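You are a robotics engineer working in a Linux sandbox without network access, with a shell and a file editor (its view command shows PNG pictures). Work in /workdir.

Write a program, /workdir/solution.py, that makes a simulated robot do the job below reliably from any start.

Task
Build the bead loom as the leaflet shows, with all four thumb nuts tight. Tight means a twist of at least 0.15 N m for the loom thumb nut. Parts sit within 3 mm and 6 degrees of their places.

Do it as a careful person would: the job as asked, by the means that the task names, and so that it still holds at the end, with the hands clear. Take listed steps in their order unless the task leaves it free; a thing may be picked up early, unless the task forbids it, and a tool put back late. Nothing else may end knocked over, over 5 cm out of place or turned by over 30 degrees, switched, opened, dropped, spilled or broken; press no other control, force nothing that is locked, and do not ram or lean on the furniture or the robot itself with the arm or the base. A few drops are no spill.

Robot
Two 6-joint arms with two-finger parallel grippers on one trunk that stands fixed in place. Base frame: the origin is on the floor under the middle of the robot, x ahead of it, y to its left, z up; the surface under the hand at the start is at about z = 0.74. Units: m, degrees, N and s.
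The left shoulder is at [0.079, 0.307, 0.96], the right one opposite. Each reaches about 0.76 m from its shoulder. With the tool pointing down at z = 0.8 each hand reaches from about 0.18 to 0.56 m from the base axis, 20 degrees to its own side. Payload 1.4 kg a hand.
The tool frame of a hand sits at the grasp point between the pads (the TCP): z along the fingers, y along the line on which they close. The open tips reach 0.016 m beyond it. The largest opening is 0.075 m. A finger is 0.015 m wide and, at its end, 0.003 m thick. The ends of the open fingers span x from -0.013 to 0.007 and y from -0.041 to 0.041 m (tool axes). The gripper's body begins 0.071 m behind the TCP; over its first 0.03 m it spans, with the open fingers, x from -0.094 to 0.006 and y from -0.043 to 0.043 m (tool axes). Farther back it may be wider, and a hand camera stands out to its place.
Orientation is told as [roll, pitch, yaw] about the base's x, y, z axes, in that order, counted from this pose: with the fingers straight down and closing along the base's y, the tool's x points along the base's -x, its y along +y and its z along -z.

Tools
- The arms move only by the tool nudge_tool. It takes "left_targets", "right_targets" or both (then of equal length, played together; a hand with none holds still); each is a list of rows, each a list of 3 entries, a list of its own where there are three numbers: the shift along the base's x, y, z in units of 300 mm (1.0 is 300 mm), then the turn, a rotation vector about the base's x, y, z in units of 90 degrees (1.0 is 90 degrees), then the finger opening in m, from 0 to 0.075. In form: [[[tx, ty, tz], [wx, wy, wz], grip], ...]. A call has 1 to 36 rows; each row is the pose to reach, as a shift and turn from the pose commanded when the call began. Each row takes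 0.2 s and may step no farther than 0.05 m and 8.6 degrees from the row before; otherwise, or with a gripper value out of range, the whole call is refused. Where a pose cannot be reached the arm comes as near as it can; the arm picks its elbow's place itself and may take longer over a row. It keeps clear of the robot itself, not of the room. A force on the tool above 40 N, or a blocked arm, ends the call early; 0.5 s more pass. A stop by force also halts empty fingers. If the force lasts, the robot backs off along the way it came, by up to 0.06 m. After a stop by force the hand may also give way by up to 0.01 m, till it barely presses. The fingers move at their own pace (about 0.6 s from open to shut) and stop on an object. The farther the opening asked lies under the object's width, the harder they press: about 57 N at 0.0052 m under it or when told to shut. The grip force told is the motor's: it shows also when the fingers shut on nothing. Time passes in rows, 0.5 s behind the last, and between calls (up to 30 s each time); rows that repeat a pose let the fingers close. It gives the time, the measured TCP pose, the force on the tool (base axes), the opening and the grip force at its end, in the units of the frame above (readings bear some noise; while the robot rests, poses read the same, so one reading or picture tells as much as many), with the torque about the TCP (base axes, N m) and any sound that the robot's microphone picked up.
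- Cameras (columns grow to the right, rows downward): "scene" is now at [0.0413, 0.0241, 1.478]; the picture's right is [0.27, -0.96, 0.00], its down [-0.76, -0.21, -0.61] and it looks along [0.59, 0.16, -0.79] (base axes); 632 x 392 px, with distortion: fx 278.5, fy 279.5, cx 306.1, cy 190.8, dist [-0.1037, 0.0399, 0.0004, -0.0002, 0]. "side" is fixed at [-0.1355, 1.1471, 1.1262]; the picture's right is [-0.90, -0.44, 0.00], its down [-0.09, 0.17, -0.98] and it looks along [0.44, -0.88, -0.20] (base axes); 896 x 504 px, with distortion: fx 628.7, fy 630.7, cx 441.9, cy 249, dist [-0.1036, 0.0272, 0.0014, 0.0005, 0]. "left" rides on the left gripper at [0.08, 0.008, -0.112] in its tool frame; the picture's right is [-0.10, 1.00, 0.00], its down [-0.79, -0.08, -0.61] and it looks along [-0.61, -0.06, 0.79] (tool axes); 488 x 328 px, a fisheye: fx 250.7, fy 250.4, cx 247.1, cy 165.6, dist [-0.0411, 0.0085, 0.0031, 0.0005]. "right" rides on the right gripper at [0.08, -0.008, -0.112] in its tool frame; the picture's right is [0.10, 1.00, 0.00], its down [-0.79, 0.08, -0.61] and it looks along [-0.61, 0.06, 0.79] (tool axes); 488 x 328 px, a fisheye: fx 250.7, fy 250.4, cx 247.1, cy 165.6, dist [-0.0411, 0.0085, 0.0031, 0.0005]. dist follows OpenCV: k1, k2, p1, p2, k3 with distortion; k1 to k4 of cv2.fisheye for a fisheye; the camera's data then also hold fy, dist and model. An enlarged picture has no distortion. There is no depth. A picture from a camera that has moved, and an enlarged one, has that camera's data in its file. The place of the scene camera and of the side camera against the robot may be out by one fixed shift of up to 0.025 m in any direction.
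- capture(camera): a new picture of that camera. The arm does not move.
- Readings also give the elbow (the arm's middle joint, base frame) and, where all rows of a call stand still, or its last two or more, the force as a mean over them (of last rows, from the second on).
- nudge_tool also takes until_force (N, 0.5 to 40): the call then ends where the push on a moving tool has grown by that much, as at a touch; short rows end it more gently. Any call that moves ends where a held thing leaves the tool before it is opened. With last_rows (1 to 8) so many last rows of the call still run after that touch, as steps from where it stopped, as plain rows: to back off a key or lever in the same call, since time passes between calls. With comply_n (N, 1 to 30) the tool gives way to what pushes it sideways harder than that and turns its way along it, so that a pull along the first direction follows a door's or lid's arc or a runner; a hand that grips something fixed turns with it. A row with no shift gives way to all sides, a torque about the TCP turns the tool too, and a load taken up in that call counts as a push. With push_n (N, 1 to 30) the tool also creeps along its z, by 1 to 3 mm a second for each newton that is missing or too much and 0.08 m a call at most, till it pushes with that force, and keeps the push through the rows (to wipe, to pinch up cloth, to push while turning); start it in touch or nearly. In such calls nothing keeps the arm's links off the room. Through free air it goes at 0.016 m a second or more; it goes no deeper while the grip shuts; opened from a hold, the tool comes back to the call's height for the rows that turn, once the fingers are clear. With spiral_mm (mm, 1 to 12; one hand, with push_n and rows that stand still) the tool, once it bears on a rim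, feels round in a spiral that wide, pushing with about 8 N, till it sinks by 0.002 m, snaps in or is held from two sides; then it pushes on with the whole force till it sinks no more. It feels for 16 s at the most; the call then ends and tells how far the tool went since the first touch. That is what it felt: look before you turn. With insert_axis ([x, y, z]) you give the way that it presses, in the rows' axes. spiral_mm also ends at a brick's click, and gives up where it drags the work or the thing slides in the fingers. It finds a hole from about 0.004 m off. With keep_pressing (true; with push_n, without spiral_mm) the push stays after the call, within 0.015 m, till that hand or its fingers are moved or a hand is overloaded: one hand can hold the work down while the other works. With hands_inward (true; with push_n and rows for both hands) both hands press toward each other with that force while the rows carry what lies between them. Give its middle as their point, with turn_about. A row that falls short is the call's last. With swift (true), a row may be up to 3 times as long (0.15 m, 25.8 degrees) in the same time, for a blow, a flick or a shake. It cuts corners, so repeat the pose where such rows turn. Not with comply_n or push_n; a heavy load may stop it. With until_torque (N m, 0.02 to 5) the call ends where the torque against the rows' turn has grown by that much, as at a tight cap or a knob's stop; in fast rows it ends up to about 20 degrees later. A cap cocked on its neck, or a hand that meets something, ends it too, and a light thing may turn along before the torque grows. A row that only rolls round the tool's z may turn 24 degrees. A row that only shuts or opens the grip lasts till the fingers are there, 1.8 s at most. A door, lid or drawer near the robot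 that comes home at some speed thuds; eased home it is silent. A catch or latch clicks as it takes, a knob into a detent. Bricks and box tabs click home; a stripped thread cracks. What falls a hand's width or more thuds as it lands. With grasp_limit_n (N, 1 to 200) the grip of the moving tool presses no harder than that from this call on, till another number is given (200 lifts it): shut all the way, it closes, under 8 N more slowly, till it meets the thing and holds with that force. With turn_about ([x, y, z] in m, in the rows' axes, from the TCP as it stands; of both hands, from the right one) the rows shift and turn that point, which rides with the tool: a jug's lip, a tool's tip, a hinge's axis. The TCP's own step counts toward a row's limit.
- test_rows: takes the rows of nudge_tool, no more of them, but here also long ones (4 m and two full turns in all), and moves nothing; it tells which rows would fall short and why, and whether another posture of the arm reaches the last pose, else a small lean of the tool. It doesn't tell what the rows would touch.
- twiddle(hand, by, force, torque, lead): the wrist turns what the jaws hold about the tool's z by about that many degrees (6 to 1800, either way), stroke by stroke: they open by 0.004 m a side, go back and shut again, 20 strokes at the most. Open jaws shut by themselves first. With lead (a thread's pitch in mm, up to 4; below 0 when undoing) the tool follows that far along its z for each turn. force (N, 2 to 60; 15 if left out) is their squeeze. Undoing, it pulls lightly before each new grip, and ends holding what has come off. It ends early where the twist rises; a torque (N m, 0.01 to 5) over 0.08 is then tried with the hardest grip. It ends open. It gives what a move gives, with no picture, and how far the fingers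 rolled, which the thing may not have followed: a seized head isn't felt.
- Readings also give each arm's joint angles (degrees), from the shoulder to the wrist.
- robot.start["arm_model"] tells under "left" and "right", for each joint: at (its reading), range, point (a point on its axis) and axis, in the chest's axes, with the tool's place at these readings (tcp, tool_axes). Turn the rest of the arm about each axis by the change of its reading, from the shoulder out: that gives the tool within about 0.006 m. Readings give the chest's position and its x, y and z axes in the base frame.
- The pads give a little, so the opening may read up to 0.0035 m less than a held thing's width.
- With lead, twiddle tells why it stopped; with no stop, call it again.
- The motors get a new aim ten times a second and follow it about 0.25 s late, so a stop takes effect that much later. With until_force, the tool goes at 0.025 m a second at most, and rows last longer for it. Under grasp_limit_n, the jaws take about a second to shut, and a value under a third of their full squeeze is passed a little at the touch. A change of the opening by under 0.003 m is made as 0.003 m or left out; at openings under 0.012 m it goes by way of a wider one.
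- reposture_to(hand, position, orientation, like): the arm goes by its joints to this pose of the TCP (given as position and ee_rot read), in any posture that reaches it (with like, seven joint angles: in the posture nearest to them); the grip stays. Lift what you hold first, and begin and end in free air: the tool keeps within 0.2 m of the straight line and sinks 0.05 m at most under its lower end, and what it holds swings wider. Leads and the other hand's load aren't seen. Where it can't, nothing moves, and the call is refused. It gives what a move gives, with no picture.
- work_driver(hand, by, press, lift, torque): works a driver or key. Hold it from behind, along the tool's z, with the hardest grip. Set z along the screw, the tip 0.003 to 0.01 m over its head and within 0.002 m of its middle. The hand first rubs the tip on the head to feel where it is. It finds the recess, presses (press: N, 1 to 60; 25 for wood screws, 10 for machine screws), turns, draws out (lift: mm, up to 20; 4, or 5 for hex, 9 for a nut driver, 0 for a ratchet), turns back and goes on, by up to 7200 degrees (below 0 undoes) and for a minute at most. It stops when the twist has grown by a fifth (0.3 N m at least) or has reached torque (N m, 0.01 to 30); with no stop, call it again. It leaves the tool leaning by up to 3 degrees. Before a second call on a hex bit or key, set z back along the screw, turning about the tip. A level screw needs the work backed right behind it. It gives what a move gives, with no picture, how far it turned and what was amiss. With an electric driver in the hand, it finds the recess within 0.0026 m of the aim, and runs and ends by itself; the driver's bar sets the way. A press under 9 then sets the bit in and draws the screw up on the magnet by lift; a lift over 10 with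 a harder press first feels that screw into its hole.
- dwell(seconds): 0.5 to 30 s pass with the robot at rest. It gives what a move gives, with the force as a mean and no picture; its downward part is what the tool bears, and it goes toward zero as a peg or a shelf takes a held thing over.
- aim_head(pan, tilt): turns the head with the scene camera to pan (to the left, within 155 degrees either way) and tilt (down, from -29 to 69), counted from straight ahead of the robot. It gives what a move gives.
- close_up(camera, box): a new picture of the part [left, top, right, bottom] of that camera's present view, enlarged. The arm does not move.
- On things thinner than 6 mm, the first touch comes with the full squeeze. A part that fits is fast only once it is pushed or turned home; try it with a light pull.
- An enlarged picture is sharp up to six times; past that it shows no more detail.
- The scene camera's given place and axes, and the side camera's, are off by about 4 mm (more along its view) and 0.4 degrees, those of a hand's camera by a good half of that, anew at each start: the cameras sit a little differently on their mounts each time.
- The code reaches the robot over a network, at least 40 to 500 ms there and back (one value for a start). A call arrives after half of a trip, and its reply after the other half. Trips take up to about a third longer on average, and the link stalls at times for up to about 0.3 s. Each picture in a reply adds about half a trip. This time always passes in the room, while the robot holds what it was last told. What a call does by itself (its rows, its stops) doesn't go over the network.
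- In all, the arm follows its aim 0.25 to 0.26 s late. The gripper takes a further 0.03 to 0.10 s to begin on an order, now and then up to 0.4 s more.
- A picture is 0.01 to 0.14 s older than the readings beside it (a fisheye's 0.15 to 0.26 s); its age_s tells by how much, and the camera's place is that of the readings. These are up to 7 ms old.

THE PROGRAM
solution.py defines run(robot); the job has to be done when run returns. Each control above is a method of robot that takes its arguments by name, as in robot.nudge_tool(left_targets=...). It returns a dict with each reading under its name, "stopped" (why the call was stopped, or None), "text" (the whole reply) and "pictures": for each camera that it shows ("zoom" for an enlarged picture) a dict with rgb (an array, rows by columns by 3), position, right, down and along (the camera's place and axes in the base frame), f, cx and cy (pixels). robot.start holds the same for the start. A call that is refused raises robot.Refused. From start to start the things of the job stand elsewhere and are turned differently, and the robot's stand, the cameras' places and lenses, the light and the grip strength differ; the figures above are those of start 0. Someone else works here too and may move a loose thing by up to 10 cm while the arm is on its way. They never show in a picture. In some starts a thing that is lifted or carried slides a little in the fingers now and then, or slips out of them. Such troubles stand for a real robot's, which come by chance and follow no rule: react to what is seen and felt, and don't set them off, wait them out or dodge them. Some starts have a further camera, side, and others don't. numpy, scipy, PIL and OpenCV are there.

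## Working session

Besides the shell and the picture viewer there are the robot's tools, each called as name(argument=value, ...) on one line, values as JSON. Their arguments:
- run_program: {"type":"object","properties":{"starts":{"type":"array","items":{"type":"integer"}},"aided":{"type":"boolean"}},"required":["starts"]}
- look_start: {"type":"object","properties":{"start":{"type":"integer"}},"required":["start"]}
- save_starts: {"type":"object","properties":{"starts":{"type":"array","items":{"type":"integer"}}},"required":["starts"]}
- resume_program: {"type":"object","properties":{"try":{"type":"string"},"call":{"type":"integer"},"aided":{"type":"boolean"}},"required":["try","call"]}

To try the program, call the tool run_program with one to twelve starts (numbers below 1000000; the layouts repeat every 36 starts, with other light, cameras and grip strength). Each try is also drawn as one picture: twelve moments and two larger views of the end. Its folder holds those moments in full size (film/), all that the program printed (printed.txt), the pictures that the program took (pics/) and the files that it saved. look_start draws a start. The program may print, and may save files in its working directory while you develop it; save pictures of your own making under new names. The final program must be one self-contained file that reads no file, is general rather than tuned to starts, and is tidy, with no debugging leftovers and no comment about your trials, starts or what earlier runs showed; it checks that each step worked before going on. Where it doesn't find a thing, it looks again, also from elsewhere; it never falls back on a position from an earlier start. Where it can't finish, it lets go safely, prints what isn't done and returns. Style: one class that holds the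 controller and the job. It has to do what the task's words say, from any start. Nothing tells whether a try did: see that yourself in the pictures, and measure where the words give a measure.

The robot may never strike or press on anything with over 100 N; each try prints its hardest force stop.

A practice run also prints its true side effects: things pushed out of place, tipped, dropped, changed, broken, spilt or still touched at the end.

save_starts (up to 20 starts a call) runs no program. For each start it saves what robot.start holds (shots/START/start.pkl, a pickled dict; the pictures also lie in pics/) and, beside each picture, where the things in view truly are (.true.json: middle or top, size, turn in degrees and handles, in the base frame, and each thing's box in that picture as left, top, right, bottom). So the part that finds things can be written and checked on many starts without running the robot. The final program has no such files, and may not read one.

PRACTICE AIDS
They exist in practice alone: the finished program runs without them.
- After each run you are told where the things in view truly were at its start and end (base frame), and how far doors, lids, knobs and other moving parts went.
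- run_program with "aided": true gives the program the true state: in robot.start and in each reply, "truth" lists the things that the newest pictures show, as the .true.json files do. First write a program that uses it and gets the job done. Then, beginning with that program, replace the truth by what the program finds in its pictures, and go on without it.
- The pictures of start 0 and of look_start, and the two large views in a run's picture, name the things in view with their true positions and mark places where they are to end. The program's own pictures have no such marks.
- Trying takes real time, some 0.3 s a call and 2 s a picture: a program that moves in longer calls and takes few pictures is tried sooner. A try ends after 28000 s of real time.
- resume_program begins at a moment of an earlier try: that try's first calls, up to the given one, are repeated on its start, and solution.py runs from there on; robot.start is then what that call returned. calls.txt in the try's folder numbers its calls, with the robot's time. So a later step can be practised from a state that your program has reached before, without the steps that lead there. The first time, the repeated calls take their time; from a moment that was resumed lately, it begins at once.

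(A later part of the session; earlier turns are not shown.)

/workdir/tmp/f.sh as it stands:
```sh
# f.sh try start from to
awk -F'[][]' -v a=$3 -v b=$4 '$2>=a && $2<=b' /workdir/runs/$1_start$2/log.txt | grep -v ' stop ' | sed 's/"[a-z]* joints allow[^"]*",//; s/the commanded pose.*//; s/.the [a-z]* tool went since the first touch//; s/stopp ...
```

```bash
cd /workdir && cat src/e_plan.py
```

```text
# ----------------------------------------------------------------------------------------- arms
# Joint angles: shoulder yaw, shoulder pitch, elbow, wrist pitch, wrist swing, roll. An arm is a
# record with its side, its calibration (error), and a local correction from the last look (drift).

DOWN = np.diag([-1., 1, -1, 1])
UPPER_ARM, FOREARM, WRIST, TOOL = .264, np.array([.245, 0, .06]), .0741, np.array([.044, 0, .1662])
JOINT_LIMITS = np.array([[-100, 100], [-80, 110], [33, 165], [-84, 84], [-84, 84], [-113, 113]])
JOINT_FRICTION = np.array([.24, .42, .21, .23, .18, .17])  # how far each joint stays behind its aim
JOINT_PLAY = np.array([.11, 0, 0, 0, 0, 0])  # the part of that which the readings do not show
ELBOW_STEP = 6  # the most that the elbow is asked to turn in one row
PLINTH_FRONT, PLINTH_TOP = .157, .843  # the plate on which the arms stand
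HAND_BALLS = np.array([(80, 0, -112, 33), (-56, 0, -60, 73), (-44, 0, -173, 42)]) * MM  # what has to keep off it


def attitude(position, yaw, tilt=0):
    """The tool there, pointing down or tilted away from its wrist."""
    return shifted(turn(Z, yaw) @ turn(Y, -tilt) @ DOWN, position)


def shoulder(side):
    return np.array([.06, .3 * side, .96])


def forward(side, q):
    yaw, pitch, elbow, wrist, swing, roll = np.moveaxis(q, -1, 0)
    T = pose(position=shoulder(side)) @ turn(Z, yaw) @ at_mm(20, 0, 0) @ turn(Y, pitch) @ pose(position=Z * UPPER_ARM)
    T = T @ turn(Y, elbow - 90) @ pose(position=FOREARM) @ turn(Y, wrist - 90) @ pose(position=-Z * WRIST)
    return T @ turn(X, swing) @ turn(Z, roll) @ DOWN @ pose(position=TOOL)


def inverse(side, T, least_bend=0):
    """The joint angles for tool poses; the tool falls short where the elbow would have to be straighter."""
    w = point(T, -TOOL) - shoulder(side)
    yaw = np.arctan2(w[..., 1], w[..., 0])
    M = turn(Z, -yaw / DEG) @ T @ DOWN
    lean = np.arctan2(M[..., 0, 2], M[..., 2, 2])
    out, up = np.hypot(w[..., 0], w[..., 1]) - .02 + WRIST * np.sin(lean), w[..., 2] + WRIST * np.cos(lean)
    lower = norm(FOREARM)
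    cosine = (out ** 2 + up ** 2 - UPPER_ARM ** 2 - lower ** 2) / (2 * UPPER_ARM * lower)
    bend = np.arccos(np.clip(cosine, -1, np.cos(least_bend * DEG)))
    pitch = np.arctan2(out, up) - np.arctan2(lower * np.sin(bend), UPPER_ARM + lower * np.cos(bend))
    elbow = bend + np.arctan2(FOREARM[2], FOREARM[0])
    swing, roll = -np.arcsin(np.clip(M[..., 1, 2], -1, 1)), np.arctan2(M[..., 1, 0], M[..., 1, 1])
    return np.stack([yaw, pitch, elbow, lean + np.pi - pitch - elbow, swing, roll], -1) / DEG


def calibrated(side, q, error):
    return shifted(forward(side, q + error[:6]), error[6:9] * MM)


def tool_at(arm, q):
    """Where the tool truly is at these readings."""
    return arm.drift @ calibrated(arm.side, q, arm.error)


def joints_for(arm, T):
    """The readings at which the tool truly is at T."""
    q = inverse(arm.side, shifted(inv(arm.drift) @ T, -arm.error[6:9] * MM), least_bend=17)
    return q - arm.error[:6]


def strain(q):
    """A cost that grows toward the joints' limits and the plinth, and is infinite beyond them."""
    balls = apply(forward(1, q), HAND_BALLS[:, :3])
    gaps = norm(np.maximum(balls[..., ::2] - [PLINTH_FRONT, PLINTH_TOP], 0), axis=-1) - HAND_BALLS[:, 3]
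    margin = np.concatenate([np.minimum(q - JOINT_LIMITS[:, 0], JOINT_LIMITS[:, 1] - q) / 18, gaps / .02], -1)
    return np.where(margin.min(-1) < 0, np.inf, (np.clip(1 - margin, 0, 1) ** 2).sum(-1))


def calibrate(arm):
    """Fits the joints' offsets and the arm's place to all its sightings."""
    q, seen, roots = (np.array(column) for column in zip(*arm.sightings))
    usual = np.array([1.2, 1.2, 1.2, 4, 4, 4, 15, 15, 10])

    def misfit(error):
        T = calibrated(arm.side, q, error)
        turns = Rotation.from_matrix(seen[:, :3, :3] @ np.swapaxes(T[:, :3, :3], 1, 2)).as_rotvec()
        steps = np.c_[seen[:, :3, 3] - T[:, :3, 3], turns]
        return np.r_[error / usual, (roots @ steps[..., None]).ravel()]

    arm.error = least_squares(misfit, arm.error, loss="soft_l1", x_scale=usual).x


def sighting(q, T, information):
    """A look's verdict on the tool's pose, weighted by what it showed and by what the model leaves out."""
    values, vectors = np.linalg.eigh(information * np.outer(spread(1, .3), spread(1, .3)))
    values = np.maximum(values, 0)
    return q, T, np.sqrt(values / (1 + values))[:, None] * vectors.T / spread(1, .3)


# ------------------------------------------------------------------------------------- planning

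CELL = .002
GRID = np.stack(np.meshgrid(np.arange(.1, 1, CELL), np.arange(-.8, .8, CELL), [BOARD_TOP], indexing="ij"), -1)[:, :, 0]
MARGINS = ((1, np.inf), (2, 1.5), (3, .5), (5, .2))  # cells to keep around obstacles, and the cost of not doing so
DETOUR = 3.
STUD_OPENING, NUT_OPENING = .03, .032


def cells_of(points):
    index = np.rint((points[..., :2] - GRID[0, 0, :2]) / CELL).astype(int)
    return np.clip(index[..., 0], 0, GRID.shape[0] - 1), np.clip(index[..., 1], 0, GRID.shape[1] - 1)


def paint(heights, solids):
    """Raises the height map to the tops of the solids."""
    for body in solids:
        rows, columns = cells_of(np.array([body.points.min(0), body.points.max(0)]))
        window = np.s_[rows[0]:rows[1] + 1, columns[0]:columns[1] + 1]
        slope = np.where(np.abs(body.planes[:, 2]) < 1e-6, 1e-6, body.planes[:, 2])
        z = -(GRID[window][..., :2] @ body.planes[:, :2].T + body.planes[:, 3]) / slope
        top, bottom = z[..., slope > 0].min(-1), z[..., slope < 0].max(-1)
        heights[window] = np.maximum(heights[window], np.where(top >= bottom, top, 0))


def obstacles(scene, without=None):
    """The height of all that stands on the table, plain and with each of the margins around it."""
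    heights = np.where(scene.cloth, TABLE_TOP + .04, TABLE_TOP).astype(np.float32)
    heights[inside_board(scene.board, GRID) > -MM] = BOARD_TOP
    heights[GRID[..., 0] < PLINTH_FRONT] = PLINTH_TOP
    heights[GRID[..., 1] < scene.board[1, 3] - BOARD_LENGTH / 2 - .17] = 2
    paint(heights, solids_of(scene, without)[len(BOARD.solids):])
    if scene.leaflet is not None:
        paint(heights, placed(shape(solids=[solid([(x, y, z) for x in (-212, 212) for y, z in
                                                   ((0, 0), (150, 260), (250, 0))])]), scene.leaflet).solids)
    return Record(heights=heights, widened=[widened(heights, cells) for cells, _ in MARGINS])


def crowding(around, points):
    """The cost of each set of points for being near obstacles."""
    cells, z = cells_of(points), points[..., 2] - .8 * MM
    cost = np.zeros(points.shape[:-2])
    for heights, (_, penalty) in zip(around.widened, MARGINS):
        cost += np.where((z < heights[cells]).any(-1), penalty, 0)
    return cost


def way_out(tools, rise):
    """From grasps: up between the neighbours, then back along the fingers."""
    closing = tools[..., :3, 1]
    above = shifted(tools, rise * unit(Z - closing * closing[..., 2:]))
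    return [tools, above, shifted(above, -.035 * tools[..., :3, 2])]


def pose_costs(arm, way):
    """The cost of tool poses for their slant and for the strain on the arm along their way."""
    slant, askew = angle(way[0][:, :3, 2], -Z), np.abs(90 - angle(way[0][:, :3, 1], Z))
    cost = np.where((slant < 66) & (askew < 42), .6 * (slant / 45) ** 2 + .3 * (askew / 30) ** 2, np.inf)
    i = np.flatnonzero(np.isfinite(cost))
    cost[i] += np.max([strain(joints_for(arm, tools[i])) for tools in way], axis=0, initial=0)
    for T in arm.mishaps:
        unlike = ((way[0][i, :3] - T[:3]) ** 2 / [.4, .4, .4, .03 ** 2]).sum((1, 2))
        cost[i] += 1.5 * np.exp(-unlike)
    return cost


def way_crowding(around, way, openings):
    return np.max([crowding(around, apply(tools, hand_points(openings))) for tools in way], axis=0)


def best_grasps(arm, k, T, around, way_from, rooms, among=None):
    """For each of the kind's grasps, the best of the part's same-looking poses to use it on.

    rooms lists how far the fingers stand open, as shares of the grasp's usual room, with a cost for each.
    """
    g = k.grasps
    among = np.arange(len(g.tools)) if among is None else among
    poses = T @ k.same
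    way = way_from((poses[:, None] @ g.tools[among]).reshape(-1, 4, 4))
    reach = pose_costs(arm, way).reshape(len(poses), len(among))
    best = Record(costs=np.full(len(g.tools), np.inf), poses=np.zeros_like(g.tools), openings=g.widths.copy())
    for turns in np.argsort(reach, axis=0):
        for share, extra in rooms:
            least = reach[turns, np.arange(len(among))] + extra
            j = np.flatnonzero(least < best.costs[among])
            if len(j):
                i, openings = among[j], np.minimum(g.widths[among[j]] + 2 * share * g.rooms[among[j]], .075)
                near = [tools[turns[j] * len(among) + j] for tools in way[:2]]
                costs = least[j] + way_crowding(around, near, openings)
                better = costs < best.costs[i]
                i, j = i[better], j[better]
                best.costs[i], best.poses[i], best.openings[i] = costs[better], poses[turns[j]], openings[better]
    return best


def rise_for(scene, k, T):
    """How far a part has to go straight up to come free."""
    points = apply(inv(scene.base) @ T, k.shape.edges[::5, :3])
    on_loom = (np.abs(points[:, :2].mean(0)) < [.15, .092]).all()
    return max(.02, .083 - points[:, 2].min()) if on_loom else .02


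def pick_options(arm, scene, k, T, around, among=None):
    rise = rise_for(scene, k, T)
    return best_grasps(arm, k, T, around, lambda tools: way_out(tools, rise), ((1, 0), (.55, .5)), among)


def rough_picks(arm, k, T, around, picks):
    """Adds grasps that meet a small part askew, so that it has to turn into line as the fingers close."""
    middle, across_part = point(T, k.middle), np.flatnonzero(k.grasps.widths < .03)
    for yaw in (0, -15, 15, -30, 30) if k.round_about is not Z else (0,):
        for roll in (0, -15, 15, -30, 30):
            nudge = turn(Z, yaw) @ turn(T[:3, 0] if k.round_about is not Z else unit(np.cross(T[:3, 2] + MM, Z)), roll)
            turned = shifted(nudge @ shifted(T, -middle), middle)
            other = best_grasps(arm, k, turned, around, lambda tools: way_out(tools, .02), ((1.2, 0), (.85, .5)),
                                across_part if abs(yaw) > 20 or roll else None)
            costs = other.costs + 1 + (yaw / 20) ** 2 + (roll / 18) ** 2
            better = costs < picks.costs
            picks.costs[better], picks.poses[better] = costs[better], other.poses[better]
            picks.openings[better] = other.openings[better]


def place_options(arm, scene, k, place, around):
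    """The grasps with which a part can be put in that place. A strong slant blurs what the camera sees of it."""
    goal, lift = scene.base @ k.places[place], scene.base[:3, 2] * (k.entry + .006)
    seats = best_grasps(arm, k, goal, around, lambda tools: [tools, shifted(tools, lift)], ((.6, 0),))
    seats.costs += (angle((seats.poses @ k.grasps.tools)[:, :3, 2], -Z) / 38) ** 4
    return seats


def set_down_attitudes(k, rest, i):
    """Poses in which grasp i can leave the part in that rest at height zero, each with a cost."""
    up, tolerance = rest
    G, seen = k.grasps.tools[i], set()
    for u in k.same[:, :3, :3] @ up:
        key = tuple(np.round(u @ G[:3, :3], 2))
        if abs(key[1]) < .1 and key[2] < -.1 and key not in seen:
            seen.add(key)
            for lean in np.unique(-np.sign(key[0]) * tolerance * np.array([0, .5, 1])):
                T = aligning(u, Z) @ turn(G[:3, 1], lean)
                T = shifted(T, -point(T, k.middle) * [1, 1, 0] - Z * apply(T, k.shape.edges[:, :3])[:, 2].min())
                if apply(T @ G, hand_points(k.grasps.widths[i]))[:, 2].min() > 1.2 * MM:
                    yield T, abs(lean) / 20 + .6 * (angle((T @ G)[:3, 2], -Z) / 45) ** 2


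def righted(k, T, up):
    """The pose in which a part comes to rest when it is let go at a slight lean."""
    ups, points = (T @ k.same)[:, :3, :3] @ up, apply(T, k.shape.edges[:, :3])
    foot = points[points[:, 2].argmin()]
    return shifted(aligning(ups[ups[:, 2].argmax()], Z) @ shifted(T, -foot), foot)


def free_room(scene, around, keep_clear):
    """How far each cell is from anything but bare board, or anything but bare table beside the board."""
    local = np.abs(apply(inv(scene.board), GRID.reshape(-1, 3))).reshape(GRID.shape)
    beside = scene.table & (local[..., 0] < BOARD_LENGTH / 2 + .11) & (local[..., 1] < BOARD_WIDTH / 2 + .02)
    levels = (np.abs(around.heights - BOARD_TOP) < 1e-4, beside & (around.heights < TABLE_TOP + 1e-4))
    return sum(cv2.distanceTransform((level & ~keep_clear).astype(np.uint8), cv2.DIST_L2, 3) for level in levels) * CELL


def set_downs(arm, k, picks, rest, around, room, most):
    """The best few moves that leave the part in that rest on a free spot, unlike each other."""
    g = k.grasps
    ways = sorted(((picks.costs[i] + g.costs[i] + cost, i, T) for i in np.flatnonzero(np.isfinite(picks.costs))
                   for T, cost in set_down_attitudes(k, rest, i)), key=lambda way: way[0])[:6]
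    spots = np.dstack([GRID[..., :2], around.heights])[::10, ::10][room[::10, ::10] > .016]
    out = norm((spots - shoulder(arm.side))[:, :2], axis=1)
    spots, out = spots[(out > .25) & (out < .56)], out[(out > .25) & (out < .56)]
    yaws, options = turn(Z, np.arange(0, 360, 15)), []
    for cost, i, T in ways:
        goals = shifted((yaws @ T)[:, None], spots).reshape(-1, 4, 4)
        outline = k.shape.edges[::max(1, len(k.shape.edges) // 40), :3]
        free = room[cells_of(apply(goals, outline))].min(1)
        costs = cost + np.tile(((out - .39) / .15) ** 2, len(yaws)) + np.clip(1 - free / .035, 0, 1) * 1.5
        costs, goals = costs[free > .007], goals[free > .007]
        way = way_out(goals @ g.tools[i], .02)
        costs += pose_costs(arm, way) - .6 * (angle((T @ g.tools[i])[:3, 2], -Z) / 45) ** 2
        j = np.argsort(costs)[:300]
        costs = costs[j] + way_crowding(around, [way[0][j]], g.widths[i] + 2 * g.rooms[i])
        options += [(c, i, goal) for c, goal in zip(costs, goals[j]) if np.isfinite(c)]
    moves = []
    for cost, i, goal in sorted(options, key=lambda option: option[0]):
        taken = [other.goal @ g.tools[other.grasp] for other in moves]
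        if all(norm(step_to(goal @ g.tools[i], tool) / spread(90, 40)) > 1 for tool in taken):
            moves.append(Record(arm=arm, grasp=i, start=picks.poses[i], opening=picks.openings[i], goal=goal,
                                end=righted(k, goal, rest[0]), place=None, cost=cost))
        if len(moves) == most:
            break
    return moves


def plan_move(arms, scene, part, places, keep_clear, detours=3):
    """The next move that takes the part toward one of the places: there, or to a spot on the way."""
    k, around = KINDS[part.kind], obstacles(scene, part)
    seats = {(arm.name, place): place_options(arm, scene, k, place, around) for arm in arms for place in places}
    room = free_room(scene, around, keep_clear)

    def search(T, left, may_stay):
        moves = [Record(cost=np.inf)]
        picks = {arm.name: pick_options(arm, scene, k, T, around) for arm in arms}
        for arm in arms:
            pick = picks[arm.name]
            for place in places:
                seat = seats[arm.name, place]
                costs = pick.costs + seat.costs + k.grasps.costs
                i = costs.argmin()
                moves.append(Record(arm=arm, grasp=i, start=pick.poses[i], opening=pick.openings[i],
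                                    goal=seat.poses[i], place=place, cost=costs[i]))
        now = rest_of(k, T)
        if left == detours > 0 and k.size < .03 and min(pick.costs.min() for pick in picks.values()) > 3:
            for arm in arms:
                rough_picks(arm, k, T, around, picks[arm.name])
        for rest in range(now + may_stay):
            if left and min(move.cost for move in moves) > (DETOUR + 1.5) * (rest + 1) + 1:
                ways = [move for arm in arms
                        for move in set_downs(arm, k, picks[arm.name], k.rests[rest], around, room, 3)]
                for move in sorted(ways, key=lambda way: way.cost)[:4 if rest == 0 else 2]:
                    move.cost += DETOUR + search(move.end, left - 1, rest == 0 and rest < now).cost
                    moves.append(move)
        return min(moves, key=lambda move: move.cost)

    return search(part.T, detours, True)


def footprint(s, poses, margin):
    """The cells within margin of the ground that a shape covers on a straight way through these poses."""
    cells = np.stack(cells_of(apply(np.array(poses), s.edges[:, :3]).reshape(-1, 3))[::-1], -1)
    mask = cv2.fillConvexPoly(np.zeros(GRID.shape[:2], np.uint8), cv2.convexHull(cells.astype(np.int32)), 1)
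    return widened(mask, round(margin / CELL)) > 0


def loom_zone(base):
    """Where nothing should be set down: close to the loom or behind it."""
    return footprint(BASE, [base, shifted(base, .3 * X)], .025)


def farthest_reach(base):
    """How far the nearer arm has to reach for the hardest place, counted as for a nut."""
    places = apply(base, np.c_[STUDS + [PEG, RING], np.zeros(6)] * MM)
    out = np.min([norm((places - shoulder(side))[:, :2], axis=1) for side in (-1, 1)], axis=0)
    return max(out[:4].max(), out[4:].max() - .035)


def plan_base(scene):
    """Where the base has to go for all its places to be in reach, its way there, and the parts in that way."""
    rim = scene.board[0, 3] - BOARD_WIDTH / 2
    heading = turn(Z, 90 * np.sign(scene.base[1, 0]))
    loose = [(part, cells_of(apply(part.T, KINDS[part.kind].shape.edges[::3, :3])))
             for part in scene.parts if part.place is None]
    options = []
    for x in np.arange(.435, .49, .01):
        for y in np.arange(-.06, .061, .01):
            goal = shifted(heading, [x, y, BOARD_TOP])
            if farthest_reach(goal) < .523:
                sweep = footprint(BASE, [scene.base, goal], .01) & ~footprint(BASE, [scene.base], .004)
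                sweep |= footprint(BASE, [goal], .014)
                in_way = [part for part, cells in loose if sweep[cells].any()]
                overhang = max(rim - apply(goal, np.c_[STUDS, np.zeros(4)] * MM)[:, 0].min(), rim + .04 - x, 0)
                cost = (max(farthest_reach(goal) - .49, 0) / .02) ** 2 + (overhang / .01) ** 2
                cost += sum(1 + 25 * KINDS[part.kind].size for part in in_way) + 3 * norm(step_to(scene.base, goal)[:3])
                options.append(Record(goal=goal, sweep=sweep, in_way=in_way, cost=cost))
    return min(options, key=lambda option: option.cost)


def plan_aside(arms, scene, part, shift):
    """The move that takes a part out of the base's way, to a spot from which it can go on later."""
    k, around = KINDS[part.kind], obstacles(scene, part)
    keep_clear = widened(shift.sweep.astype(np.uint8), 5).astype(bool) | loom_zone(shift.goal)
    room, now = free_room(scene, around, keep_clear), rest_of(k, part.T)
    later = Record(**{**vars(scene), "base": shift.goal, "parts": [p for p in scene.parts if p is not part]})
    moves = [Record(cost=np.inf)]
    for arm in arms:
        picks = pick_options(arm, scene, k, part.T, around)
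        if picks.costs.min() > 3 and k.size < .03:
            rough_picks(arm, k, part.T, around, picks)
        for rest in range(now + 1):
            for move in set_downs(arm, k, picks, k.rests[rest], around, room, 2):
                there = Record(**{**vars(part), "T": move.end})
                onward = plan_move(arms, later, there, range(len(k.places)), keep_clear, 0).cost
                move.cost += min(onward, DETOUR + 4) + DETOUR * rest
                moves.append(move)
    return min(moves, key=lambda move: move.cost)


def over_stud(base, stud, height, depth, yaws, tilt):
    """Tool poses that close on a stud's axis at that height, with the tips depth beyond it (mm)."""
    centre = point(base, np.r_[stud, height] * MM)
    return attitude(centre, yaws, tilt) @ pose(position=Z * depth * MM - FINGERTIP)


def plan_handles(arms, scene, goal):
    """For each arm, the grasp on one of the two nearer studs by which it carries the base."""
    def where(stud):
        return point(scene.base, np.r_[stud, 0] * MM)

    pair = min((STUDS[:2], STUDS[2:]), key=lambda studs: where(np.mean(studs, axis=0))[0])
    around, grasps = obstacles(scene), []
    square = np.arctan(-scene.base[0, 0] / scene.base[1, 0]) / DEG
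    for arm in arms:
        stud = max(pair, key=lambda stud: arm.side * where(stud)[1])
        yaws = square - arm.side * np.arange(-10, 41, 10)
        tools = np.vstack([over_stud(scene.base, stud, height, depth, yaws, tilt)
                           for height, depth in ((50, 10), (68, 6), (74, 4)) for tilt in range(0, 61, 5)])
        way, later = way_out(tools, .03), way_out(goal @ inv(scene.base) @ tools, .03)
        costs = pose_costs(arm, way + later) + way_crowding(around, way[:1], STUD_OPENING) + 20 * tools[:, 2, 3]
        grasps.append(tools[costs.argmin()] if np.isfinite(costs.min()) else None)
    return grasps


def lifted_base(T, hands, base):
    """A pose of the base, raised and tipped up behind so that its feet clear the board's rim though it sags."""
    between = point(T @ inv(base), hands)
    tipped = turn(Y, -55 * (T[0, 3] - between[0])) @ shifted(T, -between)
    return shifted(tipped, between + .017 * Z)


def plan_strokes(arms, scene, nut):
    """The arm and the longest clockwise run of tool poses in which its fingers can turn the nut."""
    around, yaws = obstacles(scene, nut), np.arange(180, -181, -5)
    options = []
    for arm in arms:
        for tilt in range(0, 41, 5):
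            tools = over_stud(scene.base, STUDS[nut.place], 74.5 + tilt / 20, 6, yaws, tilt)
            costs = pose_costs(arm, way_out(tools, .015)[:2]) + way_crowding(around, [tools], NUT_OPENING)
            for elbow, extra in ((50, 0), (38, 2)):
                free = np.r_[False, np.isfinite(costs) & (joints_for(arm, tools)[:, 2] > elbow), False]
                for first, last in np.flatnonzero(np.diff(free)).reshape(-1, 2):
                    spare = max(0, last - first - 37) // 2
                    stroke = np.s_[first + spare:last - spare]
                    options.append((160 / len(tools[stroke]) + costs[stroke].mean() + extra, arm, tools[stroke]))
    return min(options, key=lambda option: option[0], default=(0, None, ()))[1:]


def spaced(side, stops, shift=.042, degrees=7.2):
    """Rows of joint angles that lead through the stops in steps no longer than these."""
    rows = []
    for a, b in zip(stops, stops[1:]):
        T = forward(side, np.linspace(a, b, 13))
        turns = Rotation.from_matrix(T[1:, :3, :3] @ np.swapaxes(T[:-1, :3, :3], 1, 2)).magnitude() / DEG
        longest = max(norm(np.diff(T[:, :3, 3], axis=0), axis=1).max() / shift, turns.max() / degrees)
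        rows += list(np.linspace(a, b, int(max(12 * longest, abs(b - a)[2] / ELBOW_STEP)) + 2)[1:])
    return np.array(rows)


def straight(start, goal, shift):
    """Poses on the straight way to goal, at most that shift apart."""
    step = step_to(start, goal)
    n = int(max(norm(step[:3]) / shift, norm(step[3:]) / DEG / 6)) + 1
    return np.array([moved(start, step * (i + 1) / n) for i in range(n)])


def raised(arm, T, points, level, pull):
    """Joint angles that lift the points to that level, nearer to the shoulder by pull or as far as needed."""
    lift = level - apply(T, points)[:, 2].min()
    inward = unit((shoulder(arm.side) - T[:3, 3]) * [1, 1, 0])
    if lift <= 0:
        return joints_for(arm, T)
    q = joints_for(arm, shifted(T, Z * lift + np.outer(pull + np.arange(0, .2, .01), inward)))
    return np.clip(q[np.argmax(q[:, 2] > 38)], *JOINT_LIMITS.T)


def route(arm, around, q, goal, points):
    """Stops on a way to the goal on which the points, given in the tool's frame, stay well above everything."""
    options = []
    for pull in (0, .05, .1):
        for level in np.arange(.85 if arm.load is None else .81, 1, .03):
            stops = [q, *[raised(arm, T, points, level, pull) for T in (tool_at(arm, q), goal)], joints_for(arm, goal)]
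            way = apply(tool_at(arm, np.vstack([q, spaced(arm.side, stops, .01, 3)])), points)
            gaps = (way[..., 2] - around.widened[-1][cells_of(way)]).min(1)
            wanted = np.min([gaps[end] - .002 + .4 * norm(way - way[end], axis=-1).min(1) for end in (0, -1)], axis=0)
            options.append(((np.minimum(wanted, .02) - gaps).max(), stops))
            if options[-1][0] <= 0:
                return stops
    return min(options, key=lambda option: option[0])[1]
```

```bash
cd /workdir && ls runs/033_start44 | head -80 | tr '\n' ' '; bash tmp/f.sh 033 44 290 490 200 | head -120
```

```text
calls.txt film film.png log.txt motion.txt pics printed.txt s0042.jpg s0064.jpg s0086.jpg s0105.jpg s0126.jpg s0153.jpg s0181.jpg s0206.jpg s0231.jpg s0256.jpg s0280.jpg s0307.jpg s0403.jpg s0412.jpg s0433.jpg s0452.jpg s0485.jpg s0491.jpg s0500.jpg s0509.jpg s0518.jpg s0527.jpg s0536.jpg s0545.jpg s0559.jpg s0568.jpg s0577.jpg s0586.jpg s0595.jpg s0604.jpg s0613.jpg solution.py state105.pkl state126.pkl state153.pkl state181.pkl state206.pkl state231.pkl state256.pkl state280.pkl state307.pkl state403.pkl state412.pkl state42.pkl state433.pkl state452.pkl state485.pkl state491.pkl state500.pkl state509.pkl state518.pkl state527.pkl state536.pkl state545.pkl state559.pkl state568.pkl state577.pkl state586.pkl state595.pkl state604.pkl state613.pkl state64.pkl state86.pkl v0018.jpg v0020.jpg v0022.jpg v0024.jpg v0026.jpg v0028.jpg v0031.jpg v0033.jpg v0035.jpg v0037.jpg [290] held s0.58 n82 [0.1 0.2 -0.2 -0.1 0.1 0.1]
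[290] world s0.45 n210 [-0.5 1.8 -1.1 0.1 0.1 0.1]
[291] settle 1 [0.4 -0.6 -0.4 -0.3 -0.2 0. ]
[292] dip 0 ON -2.2 [-0.3 -0.3] [-0.1, -0.8, 3.1]
[295] settle 2 [-0.6 0.7 -0.1 0.2 -0. 0.1]
[296] dip 1 in -5.1 [-1.8 1.7] [2.7, 1.3, 1.0]
[297] feel 2.8 [0.5 -0.8 2.8 -0.1 0.1 -0.1] [-0.9, 0.6, 3.1]
[298] held s0.56 n82 [0. 0.1 -0.1 -0. 0. 0.1]
[298] world s0.44 n200 [-0.4 0.5 0.2 -0.5 0.2 -0. ]
[307] SURVEY t 493 16 base [447.7 -1.2 748.9] [1.8 0.2 -90. ] gone [] new []
[307] CARRY block [741.4 240.3 740.5] -> 0 left cost 5.8 tilt 45 grasp [0. 11.3 18.2] q [-6. 74. 46. 12. -3. -0.] [-31. 30. 114. -10. 21. 23.]
[309] world s0.61 n141 [2.3 0.1 -0.3 0.3 -0.3 -0.1]
[309] near s0.55 n109 [-0.4 0.1 0.2 -0.2 -0.4 -0.3]
[310] settle 1 [-0.5 -0.6 1. 0.1 0.1 0.1]
[311] feel -0.8 [-1.3 1.2 -0.8 -0. 0.3 0.1] [-1.3, 0.4, 1.2]
[312] settle 1 [0.8 0.7 0.3 -0.1 -0.2 -0. ]
[313] shut [0.0528]
[316] held s0.51 n99 [-2. -0.1 0.2 -0.2 0.2 0.4]
[316] world s0.48 n255 [0.3 0.2 -0. -0.5 0.2 0.3]
[318] held s0.55 n100 [-2.1 0. 0.4 -0.3 0.3 0.4]
[318] world s0.45 n251 [0.3 0.4 -0.1 -0. 0.1 0.1]
[322] settle 4 [-0. 0.4 -0.1 0.2 0.2 0.1]
[323] dip 0 ON -2.4 [0.2 -0.7] [-1.1, 1.0, 2.2]
[326] settle 2 [0.3 0.3 -1. 0.2 0.1 0. ]
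[327] dip 1 ON -1.3 [-1.4 1.4] [-3.1, 0.2, 5.0]
[330] settle 2 [1.2 -0.9 1.2 -0.4 -0.5 0.4]
[331] dip 2 ON -1.0 [3.1 -4.8] [0.6, -0.7, 2.0]
[334] settle 2 [0.1 1. 0.4 0.2 0. -0.1]
[335] dip 3 ON -1.2 [4. 1.2] [-0.3, -0.5, 1.8]
[338] held s0.53 n100 [-2.3 -0. 0.7 -0.2 0.5 0.4]
[338] world s0.47 n242 [-0.5 -1.1 0.5 -0. -0.1 -0.1]
[340] settle 2 [-0.2 -0.5 0.2 -0.1 0.1 -0.1]
[341] dip 4 ON -1.8 [-2.1 -2.7] [0.0, 0.3, 1.5]
[344] settle 2 [0.7 -1.1 0.8 -0.1 -0.3 -0. ]
[345] dip 5 ON -1.3 [2.8 -2.9] [-0.3, -0.1, 2.7]
[348] settle 2 [-1.1 0.6 -0.2 0. 0.2 0. ]
[349] dip 6 ON -2.1 [-1.6 2.2] [-0.9, -0.8, 2.4]
[351] settle 1 [0.4 -0.5 -0.3 -0.1 -0.5 -0. ]
[352] dip 7 ON -0.8 [0.5 -4.7] [0.5, 0.6, 1.5]
[355] held s0.48 n105 [-2.1 -0.2 0.7 -0.2 0.5 0.5]
[355] world s0.46 n244 [0.4 0.9 0.1 0.1 0. 0. ]
[357] settle 2 [0.2 0.2 0.5 0. -0. -0.1]
[358] dip 8 ON -1.5 [3.8 -0.2] [0.4, -0.9, 1.2]
[361] settle 2 [-1.5 1.1 -2.2 0. 0.2 0. ]
[362] dip 9 ON -2.2 [-4.1 0.8] [-0.5, 0.3, 1.2]
[365] settle 2 [0.4 0.4 -0.1 -0. 0.1 0.2]
[366] dip 10 ON -0.9 [2.6 -3.4] [-0.9, 0.4, 1.6]
[369] settle 2 [-0.1 0.8 -0.1 0.2 0.3 0.3]
[370] dip 11 ON -1.1 [2.6 2.2] [0.1, 0.1, 0.4]
[373] held s0.45 n105 [-2.2 -0.3 0.7 -0.2 0.9 0.4] s0.48 n104 [-0.6 -0.2 0.9 -0.1 0.3 0.2]
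[373] world s0.46 n249 [-0.3 -0.3 -0. -0.1 -0.1 -0. ]
[375] settle 2 [-0.2 -0.5 -0.1 -0.2 0. -0. ]
[376] dip 12 ON -1.2 [-1.6 -3.2] [-0.2, 0.7, 1.5]
[379] settle 2 [0.5 -0.5 -0.2 0. -0.1 -0. ]
[380] dip 13 ON -1.9 [6.1 -2.3] [-0.7, 0.2, 0.5]
[383] settle 2 [-1.4 1.5 -0.8 0.2 0.5 0. ]
[384] dip 14 ON -1.2 [-1.9 2.5] [0.0, -1.0, 1.5]
[387] settle 2 [-0.3 0.1 -1.3 0.1 0.1 0.3]
[388] dip 15 ON -1.4 [0.3 -5.1] [-2.7, 1.9, 1.7]
[389] SETBACK RuntimeError('the block does not go into its place')
[394] feel 2.0 [-3. -1.9 2. -0. 0.7 -0.3] [-1.4, -0.2, -0.3]
[403] SURVEY t 618 16 base [447.7 -1.2 748.9] [1.8 0.3 -90. ] gone [('block', None)] new ['block[735.7 240.5 740. ]m0.93']
[403] CARRY block [724. -347.6 749.2] -> [479.4 -261.1 755.8] right cost 8.1 tilt 43 grasp [-30.3 0. 12. ] q [-1. 69. 54. 15. -15. -3.] [-13. 34. 119. 7. 44. 68.]
[405] world s0.42 n113 [0.4 -1.7 1.7 -0.3 -0.2 0. ]
[405] near s0.31 n43 [-0.7 0.4 0.1 1.6 -0.2 -0.9]
[405] SETBACK RuntimeError('the block does not lie as it was seen')
[412] SURVEY t 639 16 base [447.7 -1.2 749. ] [1.9 0.3 -90. ] gone [('block', None)] new ['block[805. -385.8 740. ]m0.92']
[412] CARRY block [659.1 395.9 749.1] -> [475.8 315.8 759. ] left cost 10.9 tilt 25 grasp [10.9 19.8 6. ] q [9. 68. 48. 36. -4. -4.] [6. 32. 112. 16. -20. -47.]
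[414] world s0.55 n203 [-1. 1. 1.4 1.2 0.5 0.4]
[414] near s0.47 n64 [-0.1 -0. 0.1 -0.1 0.1 -0. ]
[415] settle 1 [0. 0.4 -1.3 0.1 0.1 -0.1]
[416] feel -1.5 [-0.9 1. -1.6 -0.1 0.4 0.2] [0.5, 0.5, 0.3]
[416] settle 0 [-0.9 1. -1.6 -0.1 0.4 0.2]
[417] shut [0.0109]
[420] held s0.32 n47 [-1.9 0.1 -0. -0. 0.6 0.2]
[420] world s0.47 n263 [-1.5 -0.1 -2.5 0.8 0. -0.1]
[424] feel 3.8 [-0.3 -0.4 3.8 -0.1 -0.2 -0. ] [-1.5, 0.8, 5.7]
[433] SURVEY t 678 16 base [447.7 -1.2 749. ] [1.8 0.3 -90. ] gone [] new []
[433] CARRY block [475.8 315.8 759. ] -> [500. 318.7 751.9] left cost 5.3 tilt 40 grasp [0. -10.1 16.5] q [-9. 31. 124. -4. 30. 47.] [-18. 61. 76. 53. 34. -67.]
[435] world s0.51 n287 [-0.5 4.2 -1. 0.3 0.1 0.3]
[435] near s0.51 n113 [-0.7 -0.7 0.6 0.1 0. 0.2]
[436] settle 1 [-0.9 0.3 -0.6 0.2 -0.3 0.3]
[437] feel -0.9 [-0.5 0.8 -1. 0.2 0.1 -0.2] [0.2, -0.7, 2.0]
[437] settle 0 [-0.5 0.8 -1. 0.2 0.1 -0.2]
[438] shut [0.053]
[441] held s0.59 n116 [-0.4 -0.1 -0.3 0.1 1.2 -0.1]
[441] world s0.59 n226 [-3.2 0.4 -0.6 0.9 0.4 -0.4]
[443] feel 3.9 [-0.9 0.5 3.9 0.5 0.3 -0.2] [-1.7, 1.0, 1.2]
[452] SURVEY t 716 16 base [447.6 -1.1 749.1] [1.8 0.3 -90. ] gone [('nut', None)] new ['nut[455. 261.1 750. ]m0.94']
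[452] CARRY block [500. 318.5 750. ] -> 0 left cost 0.2 tilt 5 grasp [-2.8 0. 20.3] q [1. 49. 83. 40. -1. -0.] [-28. 55. 58. 59. -5. -61.]
[454] world s0.54 n237 [-0.2 1.1 -2.3 0.7 0.7 0.1]
[454] near s0.63 n91 [-0. 0. 0.1 0. -0.3 0. ]
[455] settle 1 [-0.1 0.6 -0.6 -0.1 0.1 0.3]
[456] feel 0.4 [0.5 1.1 0.3 0.1 -0.1 0. ] [-0.5, 0.0, 0.6]
[456] settle 0 [0.5 1.1 0.3 0.1 -0.1 0. ]
[457] shut [0.0169]
[460] held s0.57 n82 [-0.8 -0.1 -0.6 -0. -0.4 0.1]
[460] world s0.45 n188 [2.8 -0.3 -0.8 -0.3 0.3 -0.3]
[462] held s0.59 n82 [-0.7 -0.1 -0.7 0. -0.3 0.1]
[462] world s0.45 n198 [-1.3 -0.4 -0.6 0.3 0.3 0.1]
[466] settle 4 [-1.4 0.6 -0.4 0.1 0.2 0. ]
[467] dip 0 ON -2.0 [0.2 -0.4] [1.0, -0.6, 0.5]
[470] settle 2 [0.3 0.2 -1.4 0.1 0.1 0. ]
[471] dip 1 ON -1.7 [-1.6 1.2] [2.8, -1.1, 0.8]
[473] settle 1 [0.4 0.1 0.8 -0.1 -0.3 0. ]
[474] dip 2 in -5.9 [-0.8 -1.7] [0.5, -1.0, -0.6]
[475] feel 2.6 [-0.7 -0.1 2.6 0. 0.1 0. ] [0.5, 0.1, 2.8]
[476] held s0.57 n83 [-0.9 -0.1 -0.5 -0. -0.3 0.1]
[476] world s0.46 n204 [-0.8 -0.7 -0. -0. -0.1 -0. ]
[485] SURVEY t 759 16 base [447.5 -1.2 749. ] [1.7 0.1 -90.1] gone [] new []
[485] SETBACK RuntimeError('there is no way to take the block')
```

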